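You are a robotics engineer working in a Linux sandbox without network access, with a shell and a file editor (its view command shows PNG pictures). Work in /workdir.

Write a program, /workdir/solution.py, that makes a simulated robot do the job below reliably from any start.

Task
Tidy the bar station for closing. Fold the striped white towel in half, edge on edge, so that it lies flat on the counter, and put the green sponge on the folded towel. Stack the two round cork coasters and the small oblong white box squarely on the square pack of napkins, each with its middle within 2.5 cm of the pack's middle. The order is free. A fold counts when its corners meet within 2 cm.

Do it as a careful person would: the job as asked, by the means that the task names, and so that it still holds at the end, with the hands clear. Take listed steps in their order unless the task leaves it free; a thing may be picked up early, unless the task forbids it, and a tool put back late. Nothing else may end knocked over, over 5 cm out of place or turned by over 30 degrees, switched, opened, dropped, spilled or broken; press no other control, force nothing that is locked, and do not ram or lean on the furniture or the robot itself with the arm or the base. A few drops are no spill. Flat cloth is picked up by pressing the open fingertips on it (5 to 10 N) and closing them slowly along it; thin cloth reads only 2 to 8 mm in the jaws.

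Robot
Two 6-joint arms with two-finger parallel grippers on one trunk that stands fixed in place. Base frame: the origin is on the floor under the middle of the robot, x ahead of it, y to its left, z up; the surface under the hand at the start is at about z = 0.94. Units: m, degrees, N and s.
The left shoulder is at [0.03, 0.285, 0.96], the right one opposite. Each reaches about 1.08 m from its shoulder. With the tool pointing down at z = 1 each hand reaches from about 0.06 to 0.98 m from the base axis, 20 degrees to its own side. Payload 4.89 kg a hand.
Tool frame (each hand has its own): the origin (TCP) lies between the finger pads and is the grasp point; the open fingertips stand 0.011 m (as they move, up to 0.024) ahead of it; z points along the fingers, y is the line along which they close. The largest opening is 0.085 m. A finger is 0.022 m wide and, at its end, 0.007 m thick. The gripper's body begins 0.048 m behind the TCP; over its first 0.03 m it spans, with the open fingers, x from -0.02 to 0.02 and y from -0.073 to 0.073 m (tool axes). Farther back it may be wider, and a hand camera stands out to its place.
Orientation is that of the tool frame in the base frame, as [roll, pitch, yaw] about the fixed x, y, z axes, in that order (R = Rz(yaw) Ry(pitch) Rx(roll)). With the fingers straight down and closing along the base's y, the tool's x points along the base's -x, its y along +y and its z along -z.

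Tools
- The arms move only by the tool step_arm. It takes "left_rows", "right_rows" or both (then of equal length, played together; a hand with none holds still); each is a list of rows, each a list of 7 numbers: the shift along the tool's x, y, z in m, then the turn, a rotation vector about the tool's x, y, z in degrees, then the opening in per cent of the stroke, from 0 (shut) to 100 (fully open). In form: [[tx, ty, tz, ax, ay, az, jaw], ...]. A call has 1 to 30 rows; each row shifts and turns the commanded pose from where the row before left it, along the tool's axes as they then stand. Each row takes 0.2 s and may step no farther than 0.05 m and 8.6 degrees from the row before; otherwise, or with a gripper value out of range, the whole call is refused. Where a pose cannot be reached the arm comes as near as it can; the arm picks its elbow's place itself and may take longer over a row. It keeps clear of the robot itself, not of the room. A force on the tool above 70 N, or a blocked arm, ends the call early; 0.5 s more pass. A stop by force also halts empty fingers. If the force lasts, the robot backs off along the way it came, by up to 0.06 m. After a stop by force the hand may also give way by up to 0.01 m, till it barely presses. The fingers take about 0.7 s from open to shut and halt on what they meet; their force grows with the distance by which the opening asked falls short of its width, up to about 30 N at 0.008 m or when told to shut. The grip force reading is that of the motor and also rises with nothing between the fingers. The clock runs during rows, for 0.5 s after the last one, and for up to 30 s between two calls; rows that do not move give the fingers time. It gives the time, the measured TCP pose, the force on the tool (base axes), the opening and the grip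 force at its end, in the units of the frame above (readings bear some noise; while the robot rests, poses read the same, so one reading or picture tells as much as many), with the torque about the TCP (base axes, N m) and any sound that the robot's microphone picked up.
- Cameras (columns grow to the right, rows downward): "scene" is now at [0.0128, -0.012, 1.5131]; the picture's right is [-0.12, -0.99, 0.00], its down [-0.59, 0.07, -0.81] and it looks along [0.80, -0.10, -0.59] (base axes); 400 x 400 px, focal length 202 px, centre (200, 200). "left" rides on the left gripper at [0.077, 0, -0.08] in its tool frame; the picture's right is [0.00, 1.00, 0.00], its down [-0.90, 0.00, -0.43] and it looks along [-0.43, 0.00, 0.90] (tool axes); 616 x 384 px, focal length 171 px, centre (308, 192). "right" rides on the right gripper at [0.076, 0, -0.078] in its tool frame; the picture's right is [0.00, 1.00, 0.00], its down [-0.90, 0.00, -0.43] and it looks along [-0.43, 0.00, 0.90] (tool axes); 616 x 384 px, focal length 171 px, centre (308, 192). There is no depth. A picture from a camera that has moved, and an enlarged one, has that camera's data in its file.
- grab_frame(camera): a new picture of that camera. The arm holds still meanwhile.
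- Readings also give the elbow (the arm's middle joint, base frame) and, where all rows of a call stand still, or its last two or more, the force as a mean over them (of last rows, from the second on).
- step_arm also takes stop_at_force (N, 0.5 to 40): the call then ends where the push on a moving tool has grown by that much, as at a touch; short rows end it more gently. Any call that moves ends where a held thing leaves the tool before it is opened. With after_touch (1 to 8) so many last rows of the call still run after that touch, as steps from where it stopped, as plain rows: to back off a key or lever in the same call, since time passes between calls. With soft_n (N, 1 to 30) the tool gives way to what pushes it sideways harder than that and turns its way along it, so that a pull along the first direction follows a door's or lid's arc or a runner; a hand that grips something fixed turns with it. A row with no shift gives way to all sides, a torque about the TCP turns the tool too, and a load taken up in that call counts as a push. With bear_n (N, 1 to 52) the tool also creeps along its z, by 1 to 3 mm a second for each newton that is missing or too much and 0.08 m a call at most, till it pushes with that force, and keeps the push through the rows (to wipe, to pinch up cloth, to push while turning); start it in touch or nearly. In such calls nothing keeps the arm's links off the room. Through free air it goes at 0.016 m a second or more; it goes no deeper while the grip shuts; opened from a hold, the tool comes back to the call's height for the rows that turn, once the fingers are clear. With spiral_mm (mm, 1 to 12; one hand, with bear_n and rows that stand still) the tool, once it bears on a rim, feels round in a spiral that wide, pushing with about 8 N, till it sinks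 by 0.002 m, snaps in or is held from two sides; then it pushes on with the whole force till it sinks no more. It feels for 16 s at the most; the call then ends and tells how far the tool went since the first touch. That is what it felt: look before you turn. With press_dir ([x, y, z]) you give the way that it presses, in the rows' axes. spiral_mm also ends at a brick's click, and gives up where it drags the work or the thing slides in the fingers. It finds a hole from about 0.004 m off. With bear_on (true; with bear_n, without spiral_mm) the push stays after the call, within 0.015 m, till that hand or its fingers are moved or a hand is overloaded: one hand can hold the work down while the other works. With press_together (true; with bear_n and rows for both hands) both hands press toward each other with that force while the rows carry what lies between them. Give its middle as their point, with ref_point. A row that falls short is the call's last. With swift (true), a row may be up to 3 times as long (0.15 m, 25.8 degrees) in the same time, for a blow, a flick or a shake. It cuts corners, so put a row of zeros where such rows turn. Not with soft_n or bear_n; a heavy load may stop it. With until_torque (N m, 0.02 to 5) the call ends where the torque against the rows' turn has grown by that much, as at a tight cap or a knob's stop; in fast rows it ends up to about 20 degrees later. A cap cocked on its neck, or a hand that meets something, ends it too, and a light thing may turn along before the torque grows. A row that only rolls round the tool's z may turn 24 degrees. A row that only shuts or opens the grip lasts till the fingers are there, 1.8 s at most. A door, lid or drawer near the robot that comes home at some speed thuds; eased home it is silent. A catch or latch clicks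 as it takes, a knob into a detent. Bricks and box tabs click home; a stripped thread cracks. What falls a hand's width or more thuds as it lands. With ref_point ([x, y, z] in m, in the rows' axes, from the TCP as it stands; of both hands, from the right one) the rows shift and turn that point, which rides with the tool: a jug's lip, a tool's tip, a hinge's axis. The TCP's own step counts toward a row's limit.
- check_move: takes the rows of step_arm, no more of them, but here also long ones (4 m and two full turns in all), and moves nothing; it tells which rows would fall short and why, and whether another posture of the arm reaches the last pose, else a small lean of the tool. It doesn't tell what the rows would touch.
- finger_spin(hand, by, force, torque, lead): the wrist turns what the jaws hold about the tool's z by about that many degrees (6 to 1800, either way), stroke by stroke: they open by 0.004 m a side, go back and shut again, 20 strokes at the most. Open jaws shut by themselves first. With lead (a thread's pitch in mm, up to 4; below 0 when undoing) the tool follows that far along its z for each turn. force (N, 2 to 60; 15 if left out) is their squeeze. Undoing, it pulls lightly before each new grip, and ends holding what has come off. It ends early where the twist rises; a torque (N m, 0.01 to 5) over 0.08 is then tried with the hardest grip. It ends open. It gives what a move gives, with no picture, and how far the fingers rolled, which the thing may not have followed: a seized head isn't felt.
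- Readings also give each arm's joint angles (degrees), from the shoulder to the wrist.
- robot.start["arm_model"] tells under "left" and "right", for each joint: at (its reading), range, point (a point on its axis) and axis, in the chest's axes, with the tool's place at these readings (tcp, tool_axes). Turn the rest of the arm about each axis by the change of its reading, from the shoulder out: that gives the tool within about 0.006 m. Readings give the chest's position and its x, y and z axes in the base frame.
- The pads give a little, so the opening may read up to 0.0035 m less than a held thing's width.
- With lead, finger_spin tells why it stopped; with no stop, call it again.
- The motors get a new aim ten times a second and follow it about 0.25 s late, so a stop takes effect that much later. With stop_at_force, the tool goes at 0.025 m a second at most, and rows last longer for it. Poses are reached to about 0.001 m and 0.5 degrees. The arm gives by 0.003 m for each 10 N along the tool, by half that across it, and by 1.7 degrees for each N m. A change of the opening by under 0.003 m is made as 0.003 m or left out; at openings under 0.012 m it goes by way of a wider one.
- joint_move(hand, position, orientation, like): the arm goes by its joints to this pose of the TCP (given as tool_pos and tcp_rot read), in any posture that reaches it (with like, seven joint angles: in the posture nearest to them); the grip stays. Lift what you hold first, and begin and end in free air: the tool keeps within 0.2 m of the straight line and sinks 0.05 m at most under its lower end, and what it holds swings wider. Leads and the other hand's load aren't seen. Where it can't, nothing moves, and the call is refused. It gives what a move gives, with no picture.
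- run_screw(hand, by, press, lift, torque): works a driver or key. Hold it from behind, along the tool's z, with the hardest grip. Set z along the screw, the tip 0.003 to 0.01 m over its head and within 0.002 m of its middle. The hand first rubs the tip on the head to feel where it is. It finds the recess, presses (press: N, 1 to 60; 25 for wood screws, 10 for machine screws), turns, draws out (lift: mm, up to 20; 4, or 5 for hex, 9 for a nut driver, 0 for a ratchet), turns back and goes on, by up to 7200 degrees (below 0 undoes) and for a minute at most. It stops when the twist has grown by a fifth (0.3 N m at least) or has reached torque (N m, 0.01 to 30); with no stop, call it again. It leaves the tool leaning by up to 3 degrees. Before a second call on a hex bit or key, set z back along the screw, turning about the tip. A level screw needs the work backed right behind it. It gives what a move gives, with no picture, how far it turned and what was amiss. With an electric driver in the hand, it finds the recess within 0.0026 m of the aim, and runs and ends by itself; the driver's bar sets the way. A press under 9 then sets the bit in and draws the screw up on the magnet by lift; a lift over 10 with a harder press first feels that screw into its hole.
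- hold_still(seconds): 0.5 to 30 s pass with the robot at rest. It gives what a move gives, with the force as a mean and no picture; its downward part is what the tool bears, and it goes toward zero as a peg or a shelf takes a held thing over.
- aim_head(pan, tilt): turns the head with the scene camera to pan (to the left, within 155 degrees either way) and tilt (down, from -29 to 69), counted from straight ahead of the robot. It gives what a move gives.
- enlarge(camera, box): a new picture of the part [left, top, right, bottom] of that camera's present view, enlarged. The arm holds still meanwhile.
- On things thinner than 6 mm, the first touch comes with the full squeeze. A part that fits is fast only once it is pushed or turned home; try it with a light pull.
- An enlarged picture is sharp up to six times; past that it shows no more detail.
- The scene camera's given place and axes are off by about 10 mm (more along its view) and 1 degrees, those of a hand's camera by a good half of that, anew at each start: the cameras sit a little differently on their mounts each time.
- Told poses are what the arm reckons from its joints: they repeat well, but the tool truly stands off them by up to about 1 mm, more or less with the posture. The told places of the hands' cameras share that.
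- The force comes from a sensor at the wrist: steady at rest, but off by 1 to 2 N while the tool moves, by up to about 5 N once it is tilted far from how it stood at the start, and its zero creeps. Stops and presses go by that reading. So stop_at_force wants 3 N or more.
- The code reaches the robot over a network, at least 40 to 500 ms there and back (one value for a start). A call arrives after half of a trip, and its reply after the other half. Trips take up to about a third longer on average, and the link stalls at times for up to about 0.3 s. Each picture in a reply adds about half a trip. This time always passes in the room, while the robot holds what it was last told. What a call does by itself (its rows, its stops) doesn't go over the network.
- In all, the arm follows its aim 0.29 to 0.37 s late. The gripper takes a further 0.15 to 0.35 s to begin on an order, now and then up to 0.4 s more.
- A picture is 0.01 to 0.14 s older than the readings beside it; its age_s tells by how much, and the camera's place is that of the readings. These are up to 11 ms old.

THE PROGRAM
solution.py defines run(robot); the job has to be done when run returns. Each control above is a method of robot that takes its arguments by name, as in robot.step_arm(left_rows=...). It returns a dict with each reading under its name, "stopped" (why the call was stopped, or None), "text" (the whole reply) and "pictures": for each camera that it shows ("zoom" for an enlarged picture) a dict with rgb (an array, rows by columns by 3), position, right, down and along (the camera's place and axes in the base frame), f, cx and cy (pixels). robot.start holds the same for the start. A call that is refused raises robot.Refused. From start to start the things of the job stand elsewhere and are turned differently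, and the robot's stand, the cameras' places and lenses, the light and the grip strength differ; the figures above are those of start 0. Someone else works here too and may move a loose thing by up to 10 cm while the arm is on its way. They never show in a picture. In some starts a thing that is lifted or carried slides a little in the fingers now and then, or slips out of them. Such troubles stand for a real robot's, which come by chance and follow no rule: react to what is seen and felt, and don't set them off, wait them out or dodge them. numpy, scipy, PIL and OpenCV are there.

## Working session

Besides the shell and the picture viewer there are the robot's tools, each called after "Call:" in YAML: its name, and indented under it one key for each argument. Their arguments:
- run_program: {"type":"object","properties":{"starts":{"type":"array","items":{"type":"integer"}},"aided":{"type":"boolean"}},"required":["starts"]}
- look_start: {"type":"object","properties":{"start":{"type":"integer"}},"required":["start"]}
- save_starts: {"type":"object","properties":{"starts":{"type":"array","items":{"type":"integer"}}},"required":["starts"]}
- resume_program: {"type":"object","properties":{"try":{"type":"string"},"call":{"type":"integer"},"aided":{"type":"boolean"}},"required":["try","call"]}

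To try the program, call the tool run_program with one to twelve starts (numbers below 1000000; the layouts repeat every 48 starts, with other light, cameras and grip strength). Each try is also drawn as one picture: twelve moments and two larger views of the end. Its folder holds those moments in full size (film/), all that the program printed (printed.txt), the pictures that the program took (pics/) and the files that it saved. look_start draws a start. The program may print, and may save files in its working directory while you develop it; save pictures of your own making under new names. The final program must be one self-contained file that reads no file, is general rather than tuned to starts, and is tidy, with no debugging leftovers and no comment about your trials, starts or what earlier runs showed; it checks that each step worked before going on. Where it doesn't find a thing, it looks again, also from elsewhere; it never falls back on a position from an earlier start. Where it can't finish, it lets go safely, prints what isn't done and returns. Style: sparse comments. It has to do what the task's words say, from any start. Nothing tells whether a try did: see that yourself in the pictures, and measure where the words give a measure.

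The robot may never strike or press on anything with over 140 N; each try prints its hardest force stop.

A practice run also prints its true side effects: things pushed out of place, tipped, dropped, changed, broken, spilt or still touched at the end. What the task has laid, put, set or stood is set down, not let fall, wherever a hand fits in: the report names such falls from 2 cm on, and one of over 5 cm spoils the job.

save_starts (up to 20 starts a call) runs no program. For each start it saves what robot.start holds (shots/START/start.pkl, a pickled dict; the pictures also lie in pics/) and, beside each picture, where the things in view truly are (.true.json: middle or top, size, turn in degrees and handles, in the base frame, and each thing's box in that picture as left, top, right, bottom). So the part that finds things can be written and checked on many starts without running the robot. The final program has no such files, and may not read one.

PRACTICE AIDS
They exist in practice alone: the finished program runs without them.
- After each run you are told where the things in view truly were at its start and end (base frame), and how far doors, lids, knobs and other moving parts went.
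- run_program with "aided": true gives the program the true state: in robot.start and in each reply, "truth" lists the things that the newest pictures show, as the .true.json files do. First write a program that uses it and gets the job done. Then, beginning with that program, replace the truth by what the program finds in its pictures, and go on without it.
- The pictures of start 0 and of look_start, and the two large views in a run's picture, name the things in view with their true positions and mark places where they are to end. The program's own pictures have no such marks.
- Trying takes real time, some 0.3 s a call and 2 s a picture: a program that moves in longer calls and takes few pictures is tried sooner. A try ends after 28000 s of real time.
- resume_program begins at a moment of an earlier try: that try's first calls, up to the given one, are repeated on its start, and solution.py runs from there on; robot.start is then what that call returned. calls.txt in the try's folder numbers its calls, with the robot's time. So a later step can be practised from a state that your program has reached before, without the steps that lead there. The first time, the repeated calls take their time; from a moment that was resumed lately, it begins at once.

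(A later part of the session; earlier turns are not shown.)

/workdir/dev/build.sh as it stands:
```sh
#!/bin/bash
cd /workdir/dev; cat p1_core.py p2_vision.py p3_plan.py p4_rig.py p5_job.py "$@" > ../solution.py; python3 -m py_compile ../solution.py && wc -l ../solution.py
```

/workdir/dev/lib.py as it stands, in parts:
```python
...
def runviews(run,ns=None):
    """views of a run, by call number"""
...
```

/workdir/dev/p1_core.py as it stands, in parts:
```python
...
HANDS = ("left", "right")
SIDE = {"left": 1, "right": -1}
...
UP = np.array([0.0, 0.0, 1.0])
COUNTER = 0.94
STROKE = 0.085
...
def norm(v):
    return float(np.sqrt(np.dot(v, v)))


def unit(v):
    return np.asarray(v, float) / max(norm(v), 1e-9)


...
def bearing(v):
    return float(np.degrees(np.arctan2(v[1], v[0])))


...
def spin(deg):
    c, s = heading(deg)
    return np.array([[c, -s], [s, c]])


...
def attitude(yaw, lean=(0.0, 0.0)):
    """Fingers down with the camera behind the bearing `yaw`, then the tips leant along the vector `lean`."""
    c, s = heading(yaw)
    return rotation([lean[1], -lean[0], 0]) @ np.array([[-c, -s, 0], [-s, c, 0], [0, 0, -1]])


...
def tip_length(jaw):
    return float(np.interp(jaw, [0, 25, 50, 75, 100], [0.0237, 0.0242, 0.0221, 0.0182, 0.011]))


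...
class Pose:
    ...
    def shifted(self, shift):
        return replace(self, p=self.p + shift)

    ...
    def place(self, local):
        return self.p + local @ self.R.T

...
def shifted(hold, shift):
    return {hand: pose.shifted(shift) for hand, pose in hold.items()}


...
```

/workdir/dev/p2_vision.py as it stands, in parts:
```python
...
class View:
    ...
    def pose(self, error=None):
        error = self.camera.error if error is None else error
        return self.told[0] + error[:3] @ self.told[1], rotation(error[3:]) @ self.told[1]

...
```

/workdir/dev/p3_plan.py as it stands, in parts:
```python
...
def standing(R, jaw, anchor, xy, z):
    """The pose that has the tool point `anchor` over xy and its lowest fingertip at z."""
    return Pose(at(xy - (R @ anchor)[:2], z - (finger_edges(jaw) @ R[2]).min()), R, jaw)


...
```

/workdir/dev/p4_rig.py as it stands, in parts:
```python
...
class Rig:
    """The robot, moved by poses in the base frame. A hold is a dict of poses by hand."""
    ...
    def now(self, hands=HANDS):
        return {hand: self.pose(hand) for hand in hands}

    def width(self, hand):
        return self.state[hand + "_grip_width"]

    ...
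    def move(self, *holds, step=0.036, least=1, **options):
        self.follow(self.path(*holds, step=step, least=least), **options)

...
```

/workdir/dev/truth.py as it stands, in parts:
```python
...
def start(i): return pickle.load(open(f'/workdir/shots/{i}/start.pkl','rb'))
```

```bash
cd /workdir; cat dev/base.py; for e in 1 2 3 4 5 6; do echo "#### e$e"; cat dev/e$e.py; done
```

```text
import numpy as np, time, json, pickle
from scipy.spatial.transform import Rotation as Rot
np.set_printoptions(precision=4, suppress=True, linewidth=160)
Z = np.array([0, 0, 1.0])
def unit(v):
    v = np.asarray(v, float); return v / np.linalg.norm(v)
def rotv(axis, deg):
    return Rot.from_rotvec(unit(axis) * np.radians(deg)).as_matrix()
def down(yaw=0, tilt=0, tdir=0):
    """fingers down; camera side faces yaw+180; fingers lean by tilt toward tdir"""
    R = rotv(Z, yaw) @ np.diag([-1.0, 1, -1])
    t = np.radians(tdir)
    return rotv([np.sin(t), -np.cos(t), 0], tilt) @ R
class Bot:
    def __init__(s, robot):
        s.r = robot; s.last = robot.start
        s.jaw = {h: 100*min(1,s.last[h+'_grip_width']/0.085) for h in ('left','right')}
    def pose(s, h):
        return np.array(s.last[h + '_tool_pos']), Rot.from_euler('xyz', s.last[h + '_tcp_rot'], degrees=True).as_matrix()
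    def call(s, name, **k):
        t=time.time()
        o = getattr(s.r, name)(**k)
        if 'left_tool_pos' in o: s.last = o
        s.dt=time.time()-t
        return o
    def rows(s, h, path):
        p, R = s.pose(h); out = []
        for q, Q, j in path:
            out.append([*(R.T @ (q - p)), *np.degrees(Rot.from_matrix(R.T @ Q).as_rotvec()), j])
            p, R = q, Q
        s.jaw[h] = path[-1][2]
        return [[float(x) for x in r] for r in out]
    def move(s, step=0.045, turn=8, n=None, hold=0, **kw):
        goals = {h: kw.pop(h) for h in ('left', 'right') if h in kw}
        full = {}; m = 1
        for h, g in goals.items():
            p, R = s.pose(h); g = list(g) + [None] * (3 - len(g))
            q = p if g[0] is None else np.array(g[0], float); Q = R if g[1] is None else g[1]; j = s.jaw[h] if g[2] is None else g[2]
            w = Rot.from_matrix(R.T @ Q).as_rotvec()
            m = max(m, int(np.ceil(np.linalg.norm(q - p) / step)), int(np.ceil(np.degrees(np.linalg.norm(w)) / turn)))
            full[h] = (p, R, s.jaw[h], q, w, j)
        m = max(m, n or 1)
        paths = {h: [(p + (q - p) * t, R @ Rot.from_rotvec(w * t).as_matrix(), j0 + (j - j0) * t) for t in list(np.arange(1, m + 1) / m)+[1]*hold] for h, (p, R, j0, q, w, j) in full.items()}
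        return s.play(paths, **kw)
    def play(s, paths, **kw):
        rows = {h: s.rows(h, P) for h, P in paths.items()}
        m = len(next(iter(rows.values())))
        for i in range(0, m, 30):
            o = s.call('step_arm', **{h + '_rows': r[i:i + 30] for h, r in rows.items()}, **kw)
            if o['stopped']: break
        return o
    def show(s, tag, *hs):
        o = s.last
        for h in hs:
            print(f"[{o['time']:.1f} {s.dt:.1f}s] {tag} {h} p={o[h+'_tool_pos']} r={o[h+'_tcp_rot']} F={o[h+'_force']} T={o[h+'_wrist_torque']} w={o[h+'_grip_width']} g={o[h+'_grasp_force']} stop={(o['stopped'] or '')[:90]}")
def things(o, name):
    return [t for t in o['truth'] if t['name'] == name]
#### e1
def run(robot):
    b = Bot(robot)
    print(str(robot.start['truth'])[:300])
    cs = sorted(things(robot.start, 'coaster'), key=lambda t: t['centre'][1])
    c = np.array(cs[0]['centre'])
    print(c)
    h = 'right'
    R = down(0)
    d = 0.0285 + 0.011
    o = b.move(right=([c[0]-d, c[1], 1.0], R, 100)); b.show('above', h)
    print(o['text']); print(o.keys(), list(o.get('pictures', {})))
    o = b.call('grab_frame', camera='right'); print(b.dt, o.keys(), o['text'])
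    b.move(right=([c[0]-d, c[1], 0.965], R, 100)); b.show('low', h)
    o=b.move(right=([c[0]-d, c[1], 0.94], R, 100), step=0.002, stop_at_force=4); b.show('touch', h)
    print(o['text'])
    p,_ = b.pose(h)
    b.move(right=(p+[0,0,0.003], R, 100)); b.show('up', h)
    b.call('grab_frame', camera='right')
    for j in (96, 92, 85):
        b.move(right=(None, None, j), hold=3); b.show(f'jaw{j}', h)
    o=b.call('grab_frame', camera='right'); print(things(o,'coaster'))
    b.move(right=(p+[0,0,0.06], R), step=0.01); b.show('lift', h)
    o=b.call('grab_frame', camera='right'); print(things(o,'coaster'))
    o=b.call('enlarge', camera='right', box=[208,120,408,320]); print(b.dt,{k:(v if k!='rgb' else v.shape) for k,v in o['pictures']['zoom'].items()})
#### e2
def touch(b, h, R, xy, jaw, z0=0.99):
    b.move(**{h:([xy[0], xy[1], z0], R, jaw)}, n=4)
    b.move(**{h:([xy[0], xy[1], 0.92], R)}, step=0.003, stop_at_force=3)
    b.show(f'touch j{jaw}', h)
    p,_ = b.pose(h)
    b.move(**{h:([xy[0], xy[1], z0], R)})
    return p
def run(robot):
    b = Bot(robot)
    cs = sorted(things(robot.start, 'coaster'), key=lambda t: t['centre'][1])
    c = np.array(cs[0]['centre'])
    h = 'right'
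    xy=(0.68,-0.04)
    b.move(right=([*xy,1.05],down(0)))
    for j in (100,75,50,25,0):
        touch(b,h,down(0),xy,j,0.975)
    for t,d in ((15,0),(30,0),(45,0),(15,90),(30,90),(45,90)):
        print(t,d); touch(b,h,down(0,t,d),xy,0,0.98)
    b.move(right=([*xy,0.975],down(0)))
    b.move(right=([*xy,0.92],down(0)), step=0.003, stop_at_force=3)
    b.move(right=(None,None), n=3, bear_n=15); b.show('bear',h)
    p,_=b.pose(h)
    b.move(right=(p+[0,0.02,0],None), n=8, bear_n=15); b.show('drag',h)
    b.move(right=(p+[0,0.02,0.05],None))
    b.move(right=([c[0]-0.05, c[1], 1.0], down(0), 100))
    b.move(right=([c[0]-0.05, c[1], 0.9535], down(0), 100))
    b.move(right=([c[0]-0.03, c[1], 0.9535], down(0), 100),step=0.003); b.show('push',h)
    o=b.call('grab_frame', camera='right'); print(things(o,'coaster'))
    b.move(right=(None, None, 92), hold=3); b.show('jaw', h)
    o=b.call('grab_frame', camera='right'); print(things(o,'coaster'))
    b.move(right=([c[0]-0.03, c[1], 1.0], down(0)),step=0.01); b.show('lift',h)
    o=b.call('grab_frame', camera='right'); cs=sorted(things(o, 'coaster'), key=lambda t: t['centre'][1]); print(cs)
    c = np.array(cs[1]['centre'])
    # two hands
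    RL=down(-90,5,-90); RR=down(90,5,90)
    b.move(left=([c[0],c[1]+0.16,1.05],RL,50), right=([c[0],c[1]-0.16,1.05],RR,50)); b.show('pre','left','right')
    b.move(left=([c[0],c[1]+0.068,0.98],RL,50), right=([c[0],c[1]-0.068,0.98],RR,50)); b.show('pre','left','right')
    b.call('grab_frame', camera='scene')
    P={}
    for h,s,R in (('left',1,RL),('right',-1,RR)):
        b.move(**{h:([c[0],c[1]+s*0.068,0.93],R)}, step=0.003, stop_at_force=3); b.show('touch',h)
        P[h]=b.pose(h)[0]+[0,0,0.001]
        b.move(**{h:(P[h],R)})
    o=b.move(left=(P['left']-[0,0.01,0],RL), right=(P['right']+[0,0.01,0],RR),n=4); b.show('near','left','right')
    o=b.call('step_arm',left_rows=[[0,0,0,0,0,0,50]]*8,right_rows=[[0,0,0,0,0,0,50]]*8,bear_n=6,press_together=True); b.show('press','left','right'); print(o['text'][-300:])
    o=b.move(left=(b.pose('left')[0]+[0,0,0.03],RL), right=(b.pose('right')[0]+[0,0,0.03],RR),n=6,bear_n=6,press_together=True); b.show('lift','left','right'); print(o['text'][-300:])
    o=b.call('grab_frame', camera='right'); print(things(o,'coaster'))
    o=b.move(left=(b.pose('left')[0]+[0.2,0.05,0],RL), right=(b.pose('right')[0]+[0.2,0.05,0],RR),n=16,bear_n=6,press_together=True); b.show('carry','left','right'); print(o['text'][-300:])
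    o=b.call('grab_frame', camera='right'); print(things(o,'coaster'))
    b.call('grab_frame', camera='scene')
#### e3
def towel(b,tag):
    o=b.call('enlarge', camera='scene', box=[60,100,260,300]); t=things(o,'bar towel')
    print(tag,[ (x['own_corners'],x['top_z'],x['lies_open']) for x in t])
def pinch(b,P,R,j0):
    b.move(**{h:([*P[h],1.0],R[h],j0) for h in P})
    for h in P:
        b.move(**{h:([*P[h],0.968],R[h])})
        b.move(**{h:([*P[h],0.93],R[h])},step=0.003,stop_at_force=4); b.show('touch',h)
    b.move(**{h:(None,None,None) for h in P},n=3,bear_n=7); b.show('bear',*P)
    b.move(**{h:(None,None,0) for h in P},n=12,hold=2,bear_n=7); b.show('shut',*P)
def run(robot):
    b = Bot(robot)
    t=things(robot.start,'bar towel')[0]; c=np.array(t['centre']); K=np.array(t['corners'])[:,:2]
    var=round(things(robot.start,'napkin pack')[0]['centre'][0],2)
    b.call('aim_head',pan=20,tilt=45)
    nl,nr,fr,fl=K
    towel(b,'start')
    if var==0.92:
        P={'left':(nl+fl)/2-[0,0.03],'right':(nr+fr)/2+[0,0.03]}; R={'left':down(-90),'right':down(90)}
        pinch(b,P,R,60); towel(b,'pinched'); b.call('grab_frame',camera='left')
        b.move(**{h:([*P[h],1.04],R[h]) for h in P},step=0.015); towel(b,'half')
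        b.move(**{h:([*P[h],1.12],R[h]) for h in P},step=0.015); b.show('up',*P); towel(b,'up'); b.call('grab_frame',camera='left')
        b.move(**{h:([P[h][0]+0.01,P[h][1],1.09],R[h]) for h in P},step=0.015);towel(b,'lay')
        b.move(**{h:([P[h][0]+0.06,P[h][1],1.03],R[h]) for h in P},step=0.015);towel(b,'lay')
        b.move(**{h:([P[h][0]+0.14,P[h][1],0.972],R[h]) for h in P},step=0.015);towel(b,'lay');b.call('grab_frame',camera='left')
        b.move(**{h:(None,None,30) for h in P},n=4)
    else:
        if var==0.74:
            P={'left':nl+[0.015,-0.025],'right':nr+[0.015,0.025]}; R={'left':down(0),'right':down(0)}
        else:
            P={'left':nl+[0.025,-0.015],'right':nr+[0.025,0.015]}; R={'left':down(-90),'right':down(90)}
        pinch(b,P,R,45); towel(b,'pinched'); b.call('grab_frame',camera='left')
        L=0.284-2*(P['left'][0]-nl[0])
        for a0,a1 in ((0,45),(45,90),(90,135),(135,180)):
            b.play({h:[(np.array([P[h][0]+L/2*(1-np.cos(a)),P[h][1],0.972+0.09*np.sin(a)]),R[h],0) for a in np.radians(np.linspace(a0,a1,7)[1:])] for h in P})
            towel(b,f'arc{a1}')
        b.call('grab_frame',camera='left')
        b.move(**{h:(None,None,30) for h in P},n=4)
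    b.move(**{h:(b.pose(h)[0]+[0,0,0.15],R[h]) for h in P},step=0.02); towel(b,'end')
    b.call('grab_frame',camera='left')
#### e4
def co(b):
    o=b.call('grab_frame', camera='scene'); t=sorted(things(o,'coaster'),key=lambda t:-t['centre'][1])
    if len(t)<2:
        o=b.call('grab_frame', camera='right'); t=sorted(things(o,'coaster'),key=lambda t:-t['centre'][1])
    return t[0]
def run(robot):
    b = Bot(robot)
    c=np.array(co(b)['centre'])
    first=True
    for phi,psi,off in ((0,3,0),(35,0,0),(35,3,0),(35,3,0.005),(35,3,-0.005),(35,10,0)):
        u=np.array([0,1.,0]); F=rotv(u,-phi); R={};P={}
        for h,sg in(('left',1),('right',-1)):
            R[h]=F@down(-90*sg,psi,-90*sg)
            corners=[R[h]@[x,y,0.0237] for x in(-.011,.011) for y in(-.005,.005)]
            lead=R[h]@[-0.011,0,0.0237]; lead[0]-=0.005*np.cos(np.radians(phi))*(phi>0)
            P[h]=np.array([c[0]+off,c[1]+sg*0.058,0])-lead; P[h][2]=0.94-min(k[2] for k in corners)
        b.move(**{h:(P[h]+[0,0,0.03],R[h],0) for h in P},hold=1)
        o=b.move(**{h:(P[h]+[0,0,0.001],R[h],0) for h in P},step=0.01,hold=1)
        o=b.move(**{h:(P[h]+[0,-sg*0.008,0.001],R[h],0) for h,sg in(('left',1),('right',-1))},n=3)
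        o=b.call('step_arm',left_rows=[[0,0,0,0,0,0,0]]*6,right_rows=[[0,0,0,0,0,0,0]]*6,bear_n=6,press_together=True)
        print(phi,psi,off,'press',o['left_force'],o['right_force'],np.array(o['left_tool_pos'])-P['left'],np.array(o['right_tool_pos'])-P['right'],o['stopped'])
        k=dict(bear_n=6,press_together=True)
        o=b.move(**{h:(b.pose(h)[0]+[0,0,0.05],R[h]) for h in P},n=6,**k); t=co(b); print(' lift',t['centre'],t['tilt'],o['stopped'])
        d=0.2 if first else 0.1; first=False
        o=b.move(**{h:(b.pose(h)[0]+[d,0,0],R[h]) for h in P},n=10,**k)
        o=b.move(**{h:(b.pose(h)[0]+[-0.1,0,0],R[h]) for h in P},n=10,**k); t=co(b); print(' carry',t['centre'],t['tilt'],o['stopped'])
        o=b.move(**{h:(b.pose(h)[0]+[0,0,-0.049],R[h]) for h in P},n=8,**k)
        o=b.move(**{h:(b.pose(h)[0]+[0,sg*0.01,0],R[h],0) for h,sg in(('left',1),('right',-1))},n=3)
        o=b.move(**{h:(b.pose(h)[0]+[0,0,0.04],R[h],0) for h in P})
        t=co(b); c=np.array(t['centre']); print(' put',c)
#### e5
def find(b,name,near,cam):
    o=b.call('grab_frame', camera=cam); t=sorted(things(o,name),key=lambda t:np.linalg.norm(np.array(t['centre'][:2])-near[:2]))
    return t[0] if t else None
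def tipdrag(b,h,pt,R,d,F,name,jaw=0):
    p=np.array(pt)-R@[0,0,0.0237]
    b.move(**{h:(p+[0,0,0.1],R,jaw)}); b.move(**{h:(p+[0,0,0.02],R,jaw)})
    b.move(**{h:(p-[0,0,0.02],R)},step=0.003,stop_at_force=3)
    q=b.pose(h)[0]; dn=[float(x) for x in R.T@-Z]
    o=b.move(**{h:(q+d,R)},step=0.01,bear_n=F,press_dir=dn); print(name,'drag',np.array(o[h+'_tool_pos'])-q,o[h+'_force'],o['stopped'])
    b.move(**{h:(b.pose(h)[0]+[0,0,0.1],R)})
    t=find(b,name,pt+d,h); print('  ',pt,t and (t['centre'],t.get('yaw'),t.get('corners')))
def towel(b,tag):
    o=b.call('grab_frame', camera='scene'); t=things(o,'bar towel')
    print(tag,[ (x['own_corners'],x['top_z'],x['lies_open']) for x in t])
def run(robot):
    b = Bot(robot)
    t=things(robot.start,'bar towel')[0]; K=np.array(t['corners'])[:,:2]
    if t['centre'][0]<0.8:
        tipdrag(b,'left',np.array([0.98,0.157,0.972]),down(-16,25,-16),np.array([-0.12,0.03,0]),4,'sponge')
        b.move(left=([0.5,0.3,1.2],down(0)))
        tipdrag(b,'right',np.array([0.995,-0.06,0.97]),down(20,35,20),np.array([-0.12,0.04,0]),4,'cocktail pick box')
        return
    b.move(left=([0.6,0.1,1.2],down(0)))
    tipdrag(b,'left',np.array([1.035,0.16,0.946]),down(-15,38,-15),np.array([-0.15,0.0,0]),5,'coaster')
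    fr,fl,nl,nr=K
    P={'left':(nl+fl)/2-[0,0.03],'right':(nr+fr)/2+[0,0.03]}
    R={'left':down(-50,27,-50),'right':down(50,12,50)}
    b.move(**{h:([*P[h],1.05]-R[h]@[0,0,0.0237],R[h],50) for h in P})
    for h in P:
        b.move(**{h:([*P[h],0.955]-R[h]@[0,0,0.0237],R[h])})
        b.move(**{h:([*P[h],0.93]-R[h]@[0,0,0.0237],R[h])},step=0.003,stop_at_force=4)
    b.move(**{h:(None,None,None) for h in P},n=3,bear_n=7); b.show('bear',*P)
    b.move(**{h:(None,None,0) for h in P},n=6,hold=1,bear_n=7); b.show('shut',*P); towel(b,'pinched')
    R={'left':down(-85,15,-85),'right':down(85,10,85)}
    mv=lambda dx,z: b.move(**{h:([P[h][0]+dx,P[h][1],z]-R[h]@[0,0,0.0237],R[h]) for h in P},step=0.015)
    R0={h:b.pose(h)[1] for h in P}; R,R1=R0,R
    mv(-0.0,1.0); towel(b,'half'); R=R1; mv(-0.09,1.11); towel(b,'up'); b.call('grab_frame',camera='left')
    mv(-0.09,1.09);mv(-0.1,1.066); mv(-0.15,1.006); mv(-0.23,0.948); towel(b,'down')
    b.move(**{h:(None,None,30) for h in P},n=4)
    b.move(**{h:(b.pose(h)[0]+[0,0,0.15],R[h]) for h in P},step=0.02); towel(b,'end')
    b.call('grab_frame',camera='left')
#### e6
def run(robot):
    b = Bot(robot)
    log=[]
    for (x,y,z),yaw,lean in (((0.50,0.22,1.22),0,0),((0.60,0.24,1.22),-90,0),((0.70,0.20,1.20),0,20),((0.82,0.18,1.13),0,32),((0.62,0.16,1.18),75,0)):
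        o=b.move(left=([x,y,z],down(yaw,lean,0),100),right=([x,-y,z],down(-yaw,lean,0),100),hold=1)
        if o['stopped']: print(o['stopped'])
        for h in('left','right'):
            p=b.call('grab_frame',camera=h)['pictures'][h]
            log.append(dict(hand=h,pic=p,state={k:v for k,v in o.items() if k not in('pictures',)}))
    pickle.dump(log,open('survey.pkl','wb'))
```

```bash
cd /workdir; for r in 007_start2 007_start5 007_start8 009_start0; do echo "## $r"; cut -c1-250 runs/$r/printed.txt; done; cat dev/mont.py; cat dev/truth.py
```

```text
## 007_start2
start [([[0.689, 0.074, 0.941], [0.692, 0.375, 0.941], [0.408, 0.383, 0.941], [0.406, 0.082, 0.943]], 0.943, 1.0)]
[6.8 6.6s] touch left p=[0.55, 0.3482, 0.962] r=[-179.9, -0.3, 90.3] F=[-0.4, 0.3, 0.8] T=[-0.03, -0.06, 0.02] w=0.0512 g=0.2 stop=stopped in row 4 (left hand): the force on the tool changed by as much as was asked; the c
[9.2 8.6s] touch right p=[0.5475, 0.1085, 0.963] r=[180.0, -0.1, -90.2] F=[-0.3, -0.3, 1.0] T=[0.03, -0.04, 0.01] w=0.0508 g=0.6 stop=stopped in row 4 (right hand): the force on the tool changed by as much as was asked; the 
[10.5 8.1s] bear left p=[0.5501, 0.3482, 0.9618] r=[-180.0, -0.3, 90.3] F=[-1.2, 1.1, 6.6] T=[-0.13, -0.02, 0.01] w=0.0515 g=1.0 stop=
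[10.5 8.1s] bear right p=[0.5475, 0.1085, 0.9627] r=[-179.9, -0.1, -90.2] F=[-0.4, -1.1, 7.6] T=[0.0, 0.06, 0.01] w=0.0512 g=0.5 stop=
[21.7 76.8s] shut left p=[0.5503, 0.3482, 0.9651] r=[179.8, -0.3, 90.2] F=[-0.3, -1.9, 9.3] T=[-0.06, -0.03, 0.0] w=0.002 g=27.5 stop=
[21.7 76.8s] shut right p=[0.5473, 0.1086, 0.9662] r=[-179.7, 0.1, -90.1] F=[-1.0, 2.1, 5.9] T=[0.03, 0.05, 0.0] w=0.0032 g=3.0 stop=
pinched [([[0.665, 0.075, 0.941], [0.664, 0.377, 0.941], [0.436, 0.385, 0.941], [0.428, 0.084, 0.943]], 0.964, 0.84)]
half [([[0.619, 0.076, 0.941], [0.618, 0.377, 0.941], [0.484, 0.39, 0.941], [0.461, 0.089, 0.943]], 1.035, 0.53)]
[25.7 13.4s] up left p=[0.5496, 0.3497, 1.1209] r=[180.0, 0.3, 89.8] F=[-0.1, -0.5, -1.2] T=[-0.06, -0.02, -0.02] w=0.002 g=27.5 stop=
[25.7 13.4s] up right p=[0.5477, 0.1084, 1.1198] r=[179.8, -0.2, -90.0] F=[0.0, 1.0, -0.4] T=[0.02, 0.01, 0.0] w=0.002 g=27.6 stop=
up [([[0.552, 0.078, 0.979], [0.559, 0.378, 0.983], [0.549, 0.389, 0.983], [0.547, 0.089, 0.967]], 1.12, 0.07)]
lay [([[0.559, 0.077, 0.949], [0.569, 0.378, 0.951], [0.56, 0.387, 0.95], [0.557, 0.088, 0.941]], 1.088, 0.09)]
lay [([[0.56, 0.076, 0.941], [0.56, 0.378, 0.942], [0.556, 0.387, 0.941], [0.555, 0.087, 0.941]], 1.03, 0.32)]
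lay [([[0.576, 0.077, 0.941], [0.582, 0.379, 0.941], [0.576, 0.388, 0.942], [0.562, 0.087, 0.942]], 0.97, 0.48)]
end [([[0.575, 0.077, 0.941], [0.582, 0.378, 0.941], [0.575, 0.388, 0.942], [0.561, 0.087, 0.942]], 0.952, 0.55)]
## 007_start5
start [([[0.69, 0.073, 0.941], [0.692, 0.375, 0.941], [0.408, 0.383, 0.941], [0.406, 0.082, 0.943]], 0.943, 1.0)]
[8.1 8.0s] touch left p=[0.4237, 0.3582, 0.964] r=[180.0, 0.3, 179.9] F=[0.1, 0.3, 1.8] T=[-0.05, 0.04, 0.01] w=0.0381 g=0.6 stop=stopped in row 4 (left hand): the force on the tool changed by as much as was asked; the c
[11.2 10.3s] touch right p=[0.4207, 0.1072, 0.9642] r=[180.0, -0.1, 179.9] F=[0.2, -0.1, 1.9] T=[-0.01, 0.01, 0.01] w=0.0384 g=0.1 stop=stopped in row 4 (right hand): the force on the tool changed by as much as was asked; the 
[12.9 9.0s] bear left p=[0.4238, 0.3582, 0.9637] r=[180.0, 0.3, 179.9] F=[-1.1, 0.1, 7.9] T=[-0.01, 0.05, 0.0] w=0.0381 g=0.5 stop=
[12.9 9.0s] bear right p=[0.4208, 0.1072, 0.964] r=[179.9, 0.0, 179.9] F=[-0.4, -0.9, 7.1] T=[-0.01, 0.01, 0.01] w=0.0384 g=0.4 stop=
[17.7 31.4s] shut left p=[0.4242, 0.3565, 0.9653] r=[-179.8, 0.4, 180.0] F=[1.1, -6.1, 7.5] T=[-0.2, 0.08, 0.04] w=0.0061 g=44.5 stop=
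[17.7 31.4s] shut right p=[0.4212, 0.1091, 0.9656] r=[179.3, 0.2, 179.8] F=[0.1, 5.8, 7.4] T=[0.17, -0.03, -0.06] w=0.0019 g=28.4 stop=
pinched [([[0.681, 0.077, 0.941], [0.688, 0.379, 0.941], [0.408, 0.365, 0.941], [0.407, 0.101, 0.941]], 0.955, 0.96)]
arc45 [([[0.676, 0.08, 0.941], [0.688, 0.381, 0.941], [0.443, 0.36, 0.999], [0.439, 0.102, 1.002]], 1.018, 0.84)]
arc90 [([[0.672, 0.08, 0.941], [0.693, 0.381, 0.941], [0.534, 0.36, 1.029], [0.53, 0.101, 1.032]], 1.048, 0.53)]
arc135 [([[0.672, 0.081, 0.941], [0.693, 0.382, 0.941], [0.623, 0.361, 1.002], [0.619, 0.101, 1.007]], 1.021, 0.4)]
arc180 [([[0.671, 0.08, 0.941], [0.693, 0.381, 0.941], [0.66, 0.361, 0.943], [0.657, 0.098, 0.946]], 0.958, 0.45)]
end [([[0.671, 0.079, 0.941], [0.694, 0.38, 0.941], [0.656, 0.366, 0.946], [0.654, 0.099, 0.944]], 0.962, 0.46)]
## 007_start8
start [([[0.69, 0.073, 0.941], [0.692, 0.375, 0.941], [0.408, 0.383, 0.941], [0.406, 0.082, 0.943]], 0.943, 1.0)]
[7.1 6.1s] touch left p=[0.4328, 0.3675, 0.9642] r=[179.9, -0.3, 90.0] F=[0.1, 0.0, 1.4] T=[0.03, 0.0, -0.01] w=0.0381 g=0.5 stop=stopped in row 4 (left hand): the force on the tool changed by as much as was asked; the c
[9.6 9.5s] touch right p=[0.4309, 0.097, 0.9648] r=[-180.0, 0.0, -90.0] F=[0.0, -0.6, 0.8] T=[0.07, 0.01, 0.01] w=0.0389 g=0.0 stop=stopped in row 4 (right hand): the force on the tool changed by as much as was asked; the 
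[11.0 8.3s] bear left p=[0.4329, 0.3675, 0.964] r=[179.9, -0.3, 90.0] F=[-1.0, -0.2, 7.0] T=[0.05, 0.01, -0.01] w=0.0381 g=0.4 stop=
[11.0 8.3s] bear right p=[0.431, 0.0971, 0.9645] r=[-179.9, 0.1, -90.0] F=[-0.6, -1.5, 8.3] T=[0.02, 0.07, 0.02] w=0.0389 g=0.4 stop=
[19.7 62.8s] shut left p=[0.4329, 0.3672, 0.9654] r=[179.7, -0.5, 90.0] F=[-1.3, -0.5, 7.9] T=[0.08, 0.01, -0.02] w=0.0027 g=8.5 stop=
[19.7 62.8s] shut right p=[0.4308, 0.0974, 0.9662] r=[179.9, 0.1, -90.0] F=[-0.3, -1.3, 8.6] T=[0.02, 0.04, 0.0] w=0.0024 g=12.2 stop=
pinched [([[0.671, 0.074, 0.941], [0.672, 0.376, 0.941], [0.426, 0.383, 0.941], [0.423, 0.082, 0.941]], 0.959, 0.91)]
arc45 [([[0.668, 0.075, 0.941], [0.669, 0.377, 0.941], [0.461, 0.383, 1.003], [0.459, 0.083, 1.0]], 1.024, 0.75)]
arc90 [([[0.668, 0.075, 0.941], [0.669, 0.377, 0.941], [0.544, 0.383, 1.032], [0.542, 0.082, 1.03]], 1.053, 0.51)]
arc135 [([[0.668, 0.075, 0.941], [0.669, 0.377, 0.941], [0.626, 0.382, 1.005], [0.625, 0.083, 1.004]], 1.027, 0.39)]
arc180 [([[0.666, 0.075, 0.941], [0.67, 0.376, 0.941], [0.659, 0.383, 0.944], [0.657, 0.083, 0.944]], 0.965, 0.44)]
end [([[0.665, 0.075, 0.941], [0.67, 0.376, 0.941], [0.674, 0.382, 0.949], [0.675, 0.084, 0.953]], 0.954, 0.52)]
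## 009_start0
coaster drag [-0.1503 -0.0008 -0.0059] [2.0, -2.5, 6.1] None
   [1.035 0.16  0.946] ([1.051, 0.152, 0.943], 76.0, None)
[24.8 6.2s] bear left p=[0.9461, -0.0004, 0.9656] r=[179.6, 27.0, 129.7] F=[0.3, 0.3, 7.8] T=[0.22, 0.11, 0.04] w=0.0429 g=1.0 stop=
[24.8 6.2s] bear right p=[0.9467, -0.2526, 0.9649] r=[-179.8, 12.1, -129.8] F=[1.5, -0.2, 6.6] T=[0.08, 0.18, 0.02] w=0.0429 g=0.6 stop=
[28.4 22.4s] shut left p=[0.9458, -0.002, 0.9676] r=[179.8, 27.2, 129.7] F=[0.7, -3.7, 9.4] T=[0.13, 0.01, 0.05] w=0.0024 g=24.1 stop=
[28.4 22.4s] shut right p=[0.9466, -0.2508, 0.967] r=[-179.9, 12.2, -129.8] F=[1.0, 2.1, 6.7] T=[0.06, 0.05, 0.01] w=0.0021 g=26.9 stop=
pinched [([[0.833, 0.02, 0.941], [0.824, -0.281, 0.941], [1.072, -0.287, 0.941], [1.08, 0.013, 0.943]], 0.956, 0.89)]
half [([[0.853, 0.021, 0.941], [0.844, -0.28, 0.941], [1.056, -0.29, 0.941], [1.061, 0.01, 0.942]], 1.004, 0.75)]
up [([[0.855, 0.021, 0.941], [0.846, -0.279, 0.941], [1.0, -0.288, 0.941], [1.012, 0.014, 0.944]], 1.038, 0.54)]
down [([[0.798, 0.025, 0.941], [0.812, -0.276, 0.941], [0.849, -0.287, 0.941], [0.844, 0.013, 0.943]], 0.96, 0.55)]
end [([[0.793, 0.026, 0.941], [0.81, -0.276, 0.941], [0.852, -0.287, 0.941], [0.853, 0.014, 0.943]], 0.962, 0.59)]
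import sys
from PIL import Image, ImageDraw
out=sys.argv[1]; cols=int(sys.argv[2]); sc=float(sys.argv[3]); fs=sys.argv[4:]
ims=[Image.open(f).convert('RGB') for f in fs]
ims=[i.resize((int(i.width*sc),int(i.height*sc)),Image.LANCZOS) for i in ims]
w=max(i.width for i in ims); h=max(i.height for i in ims)
W=Image.new('RGB',(w*cols,h*((len(ims)+cols-1)//cols)))
for k,im in enumerate(ims):
    ImageDraw.Draw(im).text((3,3),fs[k].split('/')[-1],fill=(255,255,0)); W.paste(im,(w*(k%cols),h*(k//cols)))
W.save(out)
import json,pickle,numpy as np
def truth(i):
    th={}
    for c in ['scene','left','right']:
        for t in json.load(open(f'/workdir/shots/{i}/pics/000_{c}.true.json'))['things']:
            th[(t['name'],tuple(t.get('centre',t.get('top',[]))))]=t
    return list(th.values())
def start(i): return pickle.load(open(f'/workdir/shots/{i}/start.pkl','rb'))
```

```bash
cd /workdir/dev; ls ../runs/012_start1/pics | head -40; python3 -c "
from lib import *
V=runviews('012_start1/../012_start1',[29,30])
" 2>&1 | tail -2; cat ../runs/012_start1/calls.txt | sed -n 20,32p | cut -c1-200
```

```text
000_left.json
000_left.png
000_right.json
000_right.png
000_scene.json
000_scene.png
002_left.json
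002_left.png
003_right.json
003_right.png
006_left.json
006_left.png
007_right.json
007_right.png
009_left.json
009_left.png
010_right.json
010_right.png
013_left.json
013_left.png
014_right.json
014_right.png
016_left.json
016_left.png
017_right.json
017_right.png
020_left.json
020_left.png
021_right.json
021_right.png
036_left.json
036_left.png
037_right.json
037_right.png
040_left.json
040_left.png
052_left.json
052_left.png
055_left.json
055_left.png
20 44.5 s step_arm
21 46.8 s step_arm
22 48.2 s step_arm
23 56.9 s step_arm
24 60.4 s step_arm
25 64.6 s step_arm
26 66.8 s step_arm
27 68.8 s step_arm
28 71.7 s step_arm
29 71.9 s grab_frame
30 72.2 s grab_frame
31 77.2 s step_arm
32 77.4 s grab_frame
```

```bash
cd /workdir; python3 dev/mont.py m1.png 2 1.2 runs/012_start1/pics/036_left.png runs/012_start1/pics/037_right.png runs/012_start1/pics/020_left.png runs/012_start1/pics/021_right.png; for s in 10 23 33; do grep -A16 '^pinch' runs/012_start$s/log.txt | cut -c1-230 | grep -v stop_at; done;  grep -A16 '^pinch' runs/011_start1/log.txt | cut -c1-230 | grep -v stop_at
```

```text
pinch
  #19 t=43 4s n=7 l[0.949,0.002,0.984] F[0.5,1.5,-1.2] w48.4 g0 r[0.951,-0.256,0.984] F[0.1,0.8,1.] w47.3 g0 
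  #22 t=49 6s n=3 bear_n=7 l[0.95,-0.001,0.966] F[-0.1,2.5,6.] w46.7 g1 r[0.95,-0.256,0.965] F[0.,-0.8,6.4] w47.6 g0 
  #23 t=54 23s n=8 bear_n=7 l[0.95,-0.002,0.968] F[-0.9,-1.2,9.1] w3.2 g22 r[0.95,-0.255,0.967] F[1.1,1.6,7.5] w2.3 g24 
lay
  #24 t=57 23s n=12 l[0.937,-0.01,1.106] F[-1.8,-5.,0.8] w3.2 g22 r[0.935,-0.245,1.109] F[-0.7,4.4,-1.8] w2.3 g25 
  #25 t=61 30s n=17 l[0.794,-0.011,0.975] F[-0.9,-6.2,2.9] w3.2 g22 r[0.792,-0.248,0.974] F[-0.2,6.,-1.5] w2.3 g25 
  #26 t=64 17s n=4 l[0.794,-0.011,0.978] F[-1.5,0.4,3.9] w24.9 g0 r[0.792,-0.246,0.975] F[-0.4,-0.2,-1.2] w25.5 g0 
  #27 t=66 6s n=6 l[0.76,-0.009,1.022] F[-1.5,0.3,0.8] w25.2 g0 r[0.759,-0.249,1.022] F[-0.6,-0.5,-1.9] w25.5 g0 
  #28 t=69 5s n=10 l[0.92,0.015,1.17] F[-1.8,0.4,1.1] w85.3 g0 r[0.92,-0.244,1.17] F[-1.1,-0.9,-1.3] w85.3 g0 
see_towel
  -> corners [[0.794,0.026],[0.786,-0.276],[0.922,-0.284],[0.91,0.024]] [[0.893, 0.037, 0.941], [0.904, -0.265, 0.941], [0.923, -0.283, 0.941], [0.893, 0.013, 0.941]] 0.966
lay_sponge
bring sponge
  #31 t=75 10s n=22 l[0.361,0.401,1.201] F[0.1,-0.7,0.] w85.3 g0 r[0.673,-0.267,1.092] F[0.1,-0.2,0.6] w85.3 g0 
pinch
  #19 t=42 4s n=7 l[0.637,0.068,0.982] F[-0.1,-0.1,-0.3] w46.5 g0 r[0.805,-0.102,0.981] F[0.7,0.1,0.7] w47.1 g0 
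  #22 t=48 7s n=3 bear_n=7 l[0.637,0.069,0.962] F[-1.6,0.5,8.3] w46.8 g0 r[0.805,-0.102,0.962] F[0.6,-0.2,6.8] w47.7 g0 
  #23 t=71 138s n=8 bear_n=7 l[0.637,0.068,0.965] F[2.5,-2.4,7.] w2.1 g35 r[0.805,-0.102,0.965] F[0.3,0.7,6.8] w7.5 g5 
lay
  #24 t=75 25s n=13 l[0.678,0.108,1.109] F[1.5,0.7,-2.] w2.1 g34 r[0.846,-0.062,1.108] F[0.8,0.1,1.2] w2.1 g35 
  #25 t=79 24s n=17 l[0.573,0.006,0.974] F[2.4,1.1,-1.2] w2.1 g34 r[0.741,-0.164,0.973] F[-0.4,0.5,1.6] w2.1 g34 
  #26 t=81 9s n=4 l[0.573,0.006,0.974] F[2.,1.1,-1.5] w25.2 g0 r[0.741,-0.164,0.973] F[0.,0.4,1.4] w25.2 g0 
  #27 t=82 5s n=5 l[0.549,-0.018,1.024] F[1.6,0.8,-2.1] w25.2 g0 r[0.716,-0.188,1.022] F[0.4,0.5,1.4] w25.2 g0 
  #28 t=86 6s n=15 l[0.721,0.119,1.17] F[-0.1,-0.2,-0.3] w85.2 g0 r[0.721,-0.143,1.17] F[0.6,-0.5,0.2] w85.2 g0 
see_towel
  -> corners [[0.643,0.126],[0.542,0.029],[0.768,-0.192],[0.856,-0.097]] [[0.858, -0.097, 0.941], [0.651, 0.118, 0.941], [0.638, 0.122, 0.941], [0.809, -0.123, 0.941]] 0.956
lay_sponge
bring sponge
  #31 t=90 5s n=16 l[0.976,0.394,1.083] F[0.,-0.3,0.2] w85.2 g0 r[0.359,-0.398,1.198] F[0.9,0.1,-0.3] w85.2 g0 
pinch
  #19 t=42 3s n=7 l[0.599,0.298,0.981] F[0.2,-0.5,0.6] w46.1 g0 r[0.6,0.059,0.981] F[0.,-0.1,-0.4] w48.5 g0 
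  #22 t=48 6s n=3 bear_n=7 l[0.599,0.298,0.963] F[-0.4,0.1,6.6] w46.4 g1 r[0.599,0.059,0.963] F[0.4,-0.1,5.9] w46.4 g0 
  #23 t=51 16s n=8 bear_n=7 l[0.599,0.298,0.966] F[-1.1,-2.5,7.3] w2.0 g33 r[0.598,0.059,0.965] F[0.3,2.3,5.7] w2.0 g32 
lay
  #24 t=54 23s n=13 l[0.656,0.297,1.109] F[-0.1,-1.6,-0.6] w2.0 g33 r[0.656,0.059,1.109] F[-0.7,0.4,-0.6] w2.0 g31 
  #25 t=58 28s n=17 l[0.51,0.297,0.974] F[0.4,-2.1,0.8] w2.0 g33 r[0.51,0.058,0.974] F[0.,1.6,-0.7] w2.0 g31 
  #26 t=60 10s n=4 l[0.51,0.298,0.974] F[0.,-1.5,-0.2] w25.2 g0 r[0.51,0.058,0.974] F[0.1,0.6,-0.3] w25.2 g0 
  #27 t=62 6s n=6 l[0.475,0.298,1.023] F[1.5,-0.2,0.2] w25.2 g0 r[0.476,0.058,1.023] F[0.1,-0.2,-0.6] w25.2 g0 
  #28 t=65 4s n=10 l[0.596,0.31,1.169] F[-0.3,0.1,-0.2] w85.2 g0 r[0.594,0.051,1.171] F[0.,0.1,0.2] w85.2 g0 
see_towel
  -> corners [[0.502,0.338],[0.502,0.028],[0.638,0.02],[0.642,0.324]] [[0.636, 0.023, 0.941], [0.643, 0.323, 0.941], [0.602, 0.333, 0.941], [0.606, 0.035, 0.942]] 0.952
lay_sponge
bring sponge
  #31 t=70 7s n=19 l[0.982,0.174,1.052] F[-0.3,-0.4,0.2] w85.2 g0 r[0.36,-0.4,1.202] F[0.4,0.,0.] w85.2 g0 
pinch
  #19 t=40 6s n=7 l[0.599,0.349,0.981] F[-0.2,-0.2,0.4] w47.2 g0 r[0.594,0.106,0.981] F[1.1,-0.1,0.2] w47.2 g0 
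  #22 t=45 8s n=3 bear_n=7 l[0.6,0.349,0.962] F[-0.8,-0.1,6.9] w47.6 g0 r[0.593,0.106,0.963] F[0.5,-1.1,7.9] w47.6 g2 
  #23 t=53 60s n=8 bear_n=7 l[0.599,0.348,0.965] F[-1.2,0.2,6.8] w2.4 g7 r[0.594,0.107,0.966] F[0.3,-0.2,6.9] w2.4 g19 
lay
  #24 t=57 25s n=13 l[0.655,0.349,1.109] F[-2.,0.3,-0.2] w2.4 g7 r[0.651,0.104,1.108] F[1.5,2.2,-1.4] w2.4 g19 
  #25 t=61 30s n=17 l[0.51,0.351,0.973] F[-1.2,0.5,0.] w2.4 g7 r[0.504,0.108,0.974] F[1.9,1.7,-0.8] w2.4 g18 
  #26 t=63 12s n=4 l[0.51,0.351,0.974] F[-1.3,0.6,0.2] w25.2 g0 r[0.504,0.108,0.974] F[2.,1.5,-1.1] w25.2 g0 
  #27 t=65 7s n=6 l[0.476,0.351,1.022] F[-1.8,0.6,0.1] w25.2 g0 r[0.47,0.108,1.024] F[1.6,1.2,-1.8] w25.2 g0 
  #28 t=68 5s n=10 l[0.595,0.362,1.17] F[-0.4,-0.2,0.] w84.8 g0 r[0.595,0.101,1.17] F[1.,-0.2,0.2] w85.2 g0 
see_towel
  -> corners [[0.506,0.388],[0.498,0.082],[0.64,0.074],[0.646,0.378]] [[0.64, 0.073, 0.943], [0.646, 0.375, 0.943], [0.638, 0.381, 0.941], [0.633, 0.08, 0.941]] 0.95
lay_sponge
bring sponge
  #31 t=74 8s n=19 l[0.923,0.305,1.092] F[-1.,0.,0.] w84.8 g0 r[0.361,-0.4,1.199] F[0.9,-0.3,-0.5] w85.2 g0 
```

View /workdir/m1.png

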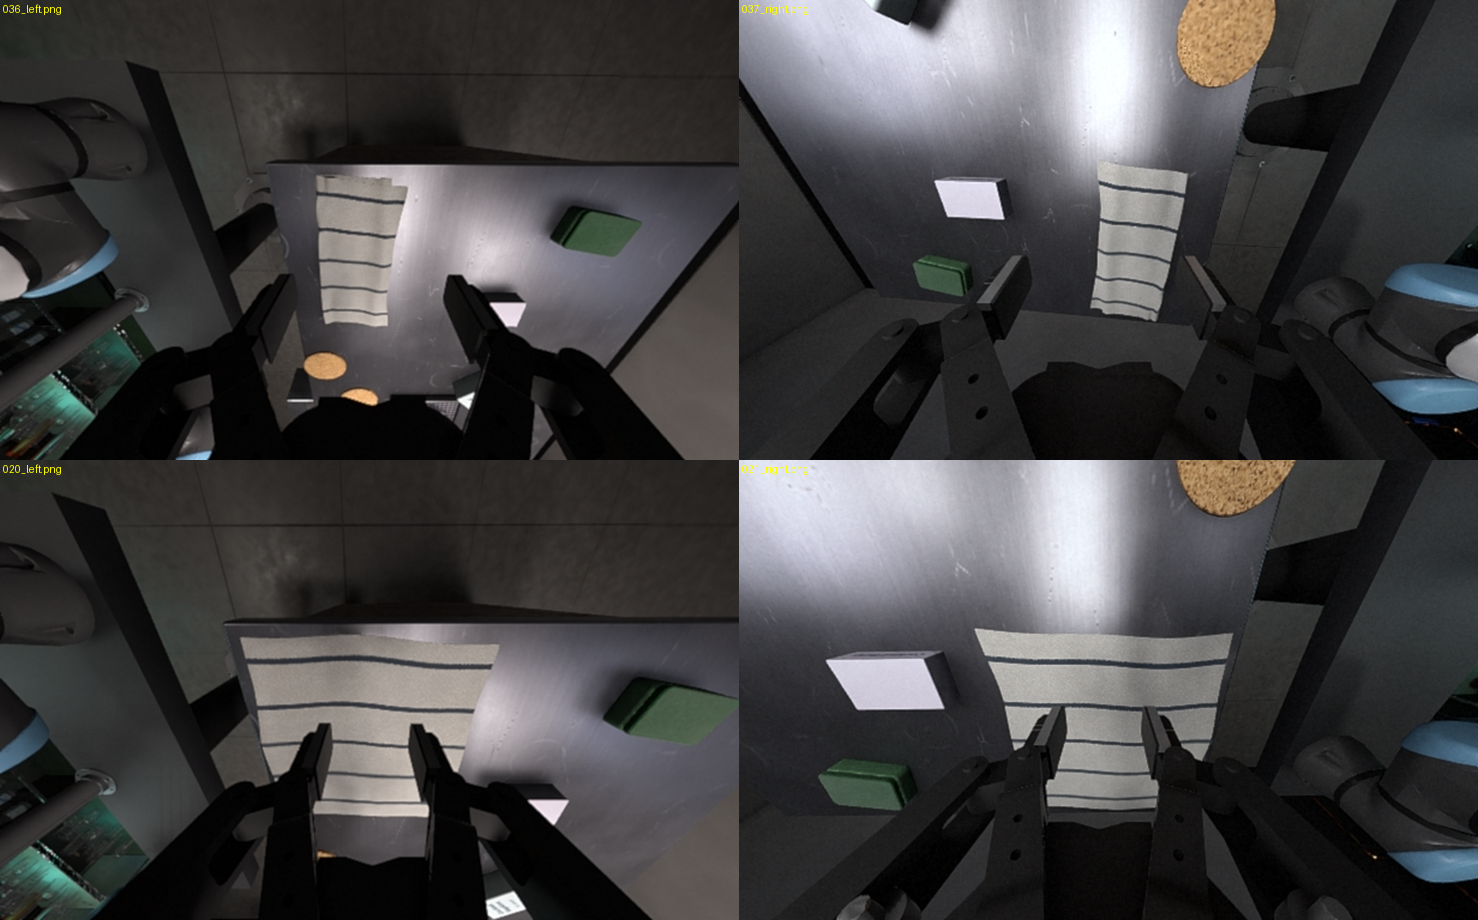

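```bash
cd /workdir/dev; cat > x_base.py <<'EOF'

# ======== experiment helpers
import pickle, time
np.set_printoptions(precision=3, suppress=True, linewidth=200)
class Wrap:
    def __init__(s, r):
        s.r = r; s.Refused = r.Refused
        s.start = dict(pickle.load(open('/workdir/shots/0/start.pkl', 'rb')), **r.start)
    def __getattr__(s, n): return getattr(s.r, n)
def mkrig(robot):
    rig = Rig(Wrap(robot))
    for h in HANDS: rig.jaw[h] = min(100, 100 * rig.width(h) / STROKE) if rig.width(h) > 0.01 else 0
    return rig
def tr(rig, name, cam='left'):
    o = rig.robot.grab_frame(camera=cam)
    return [t for t in o['truth'] if t['name'] == name]
def tw(rig, tag, cam='left'):
    t = tr(rig, 'bar towel', cam) or tr(rig, 'bar towel', 'scene')
    K = np.array(t[0]['own_corners'])
    d = np.linalg.norm(K[:, None] - K, axis=-1) + np.eye(4)
    print(tag, f"t={rig.state['time']:.0f}", K.tolist(), t[0]['top_z'], 'gap', np.round(np.sort(d.min(axis=1))[[0, 3]] * 100, 1), [round(rig.width(h) * 1000, 1) for h in HANDS])
    return K
def st(rig, tag, hands=HANDS):
    o = rig.state
    print(tag, f"t={o['time']:.1f}", *[f"{h[0]}{np.array(o[h+'_tool_pos'])} F{np.array(o[h+'_force'])} w{o[h+'_grip_width']*1000:.1f}" for h in hands], (o['stopped'] or '')[:80])
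EOF
cat > x1.py <<'EOF'
def run(robot):
    rig = mkrig(robot)
    K = tw(rig, 'pinched')
    pinch = rig.now(); line = unit((pinch['left'].p - pinch['right'].p)[:2]); across = spin(-90) @ line
    tip = np.array([0, 0, tip_length(0)])
    def H(d, h, lean=35):
        return {hand: standing(attitude(bearing(-SIDE[hand] * line), lean * across), 0, tip, pose.place(tip)[:2] + d * across, COUNTER + h) for hand, pose in pinch.items()}
    rig.move(shifted(rig.now(), 0.03 * UP), H(0.07, 0.15), step=0.015); tw(rig, 'hang')
    for draw, h in ((0.01, 0.126), (0.035, 0.096), (0.06, 0.066), (0.125, 0.016), (0.145, 0.012), (0.175, 0.012), (0.205, 0.012)):
        rig.move(H(0.07 - draw, h), step=0.015); tw(rig, f'lay {draw} {h}')
EOF
./build.sh x_base.py x1.py
```

```text
1197 ../solution.py
```

Call:
resume_program:
  try: "012_start1"
  call: 23
  aided: true

```text
start 1: the program ran to its end; ended at 75 s after 17 calls; force stops 0; side effects: bar towel is still touched; picture: runs/013_start1/film.png
truly, at the start (base frame, m): bar towel middle [0.594, 0.232, 0.941], its own corners [[0.739, 0.074, 0.941], [0.742, 0.375, 0.941], [0.458, 0.383, 0.941], [0.456, 0.082, 0.943]], 100% lying open; mixing counter top [0.81, -0.6, 0.94], turned 90.0 degrees; coaster middle [0.489, -0.07, 0.943], turned 16.0 degrees; napkin pack middle [0.867, -0.147, 0.96], turned 131.0 degrees; coaster middle [0.568, -0.216, 0.943], turned -56.0 degrees; cocktail pick box middle [0.833, 0.128, 0.955], turned 90.0 degrees; sponge middle [0.952, 0.298, 0.956]; rinser plate middle [0.745, -0.288, 0.963], slid to -0.0 (shut 0.0, open 0.006)
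truly, at the end (base frame, m): bar towel middle [0.515, 0.229, 0.945], its own corners [[0.576, 0.067, 0.941], [0.594, 0.368, 0.941], [0.551, 0.379, 0.941], [0.528, 0.084, 0.941]], 47% lying open; coaster middle [0.489, -0.07, 0.943], turned 16.0 degrees; napkin pack middle [0.867, -0.147, 0.96], turned 131.0 degrees; cocktail pick box middle [0.833, 0.128, 0.955], turned 90.0 degrees; sponge middle [0.952, 0.298, 0.956]
truly, parts that move: rinser plate slides from 0 (shut) to 6 (open) mm: -0 at the start, -0 to -0 on the way, -0 at the end
pinched t=57 [[0.715, 0.072, 0.941], [0.722, 0.374, 0.941], [0.479, 0.382, 0.941], [0.481, 0.08, 0.943]] 0.962 gap [23.4 24.3] [7.2, 2.4]
hang t=61 [[0.671, 0.066, 0.977], [0.689, 0.365, 0.96], [0.67, 0.378, 0.966], [0.668, 0.081, 0.969]] 1.105 gap [1.7 2.4] [6.8, 2.4]
lay 0.01 0.126 t=62 [[0.658, 0.066, 0.956], [0.672, 0.367, 0.941], [0.664, 0.38, 0.946], [0.648, 0.081, 0.948]] 1.084 gap [1.6 2. ] [6.8, 2.4]
lay 0.035 0.096 t=64 [[0.683, 0.066, 0.941], [0.671, 0.366, 0.941], [0.666, 0.379, 0.941], [0.632, 0.085, 0.942]] 1.054 gap [1.4 5.4] [6.8, 2.4]
lay 0.06 0.066 t=66 [[0.687, 0.066, 0.941], [0.671, 0.365, 0.941], [0.666, 0.379, 0.941], [0.633, 0.085, 0.942]] 1.025 gap [1.5 5.7] [6.8, 2.4]
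lay 0.125 0.016 t=69 [[0.656, 0.068, 0.941], [0.672, 0.369, 0.941], [0.629, 0.38, 0.941], [0.608, 0.084, 0.941]] 0.974 gap [4.4 5.1] [6.8, 2.4]
lay 0.145 0.012 t=71 [[0.636, 0.067, 0.941], [0.654, 0.367, 0.941], [0.611, 0.379, 0.941], [0.588, 0.083, 0.941]] 0.971 gap [4.5 5.1] [6.8, 2.4]
lay 0.175 0.012 t=73 [[0.606, 0.067, 0.941], [0.624, 0.367, 0.941], [0.581, 0.379, 0.941], [0.558, 0.083, 0.941]] 0.97 gap [4.5 5.1] [6.8, 2.4]
lay 0.205 0.012 t=75 [[0.576, 0.067, 0.941], [0.594, 0.368, 0.941], [0.551, 0.379, 0.941], [0.528, 0.084, 0.941]] 0.971 gap [4.4 5.1] [6.8, 2.4]
```

```bash
cd /workdir/dev; cat > x1.py <<'EOF'
def run(robot):
    rig = mkrig(robot)
    K = tw(rig, 'pinched')
    pinch = rig.now(); line = unit((pinch['left'].p - pinch['right'].p)[:2]); across = spin(-90) @ line
    tip = np.array([0, 0, tip_length(0)])
    def H(d, h, lean=35):
        return {hand: standing(attitude(bearing(-SIDE[hand] * line), lean * across), 0, tip, pose.place(tip)[:2] + d * across, COUNTER + h) for hand, pose in pinch.items()}
    rig.move(shifted(rig.now(), 0.03 * UP), H(0.07, 0.15), H(0.07, 0.135), step=0.015); tw(rig, 'hang')
    for draw, h in ((0.04, 0.12), (0.08, 0.105), (0.13, 0.06), (0.165, 0.012)):
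        rig.move(H(0.07 - draw, h), step=0.015); tw(rig, f'lay {draw} {h}')
EOF
./build.sh x_base.py x1.py
```

```text
1197 ../solution.py
```

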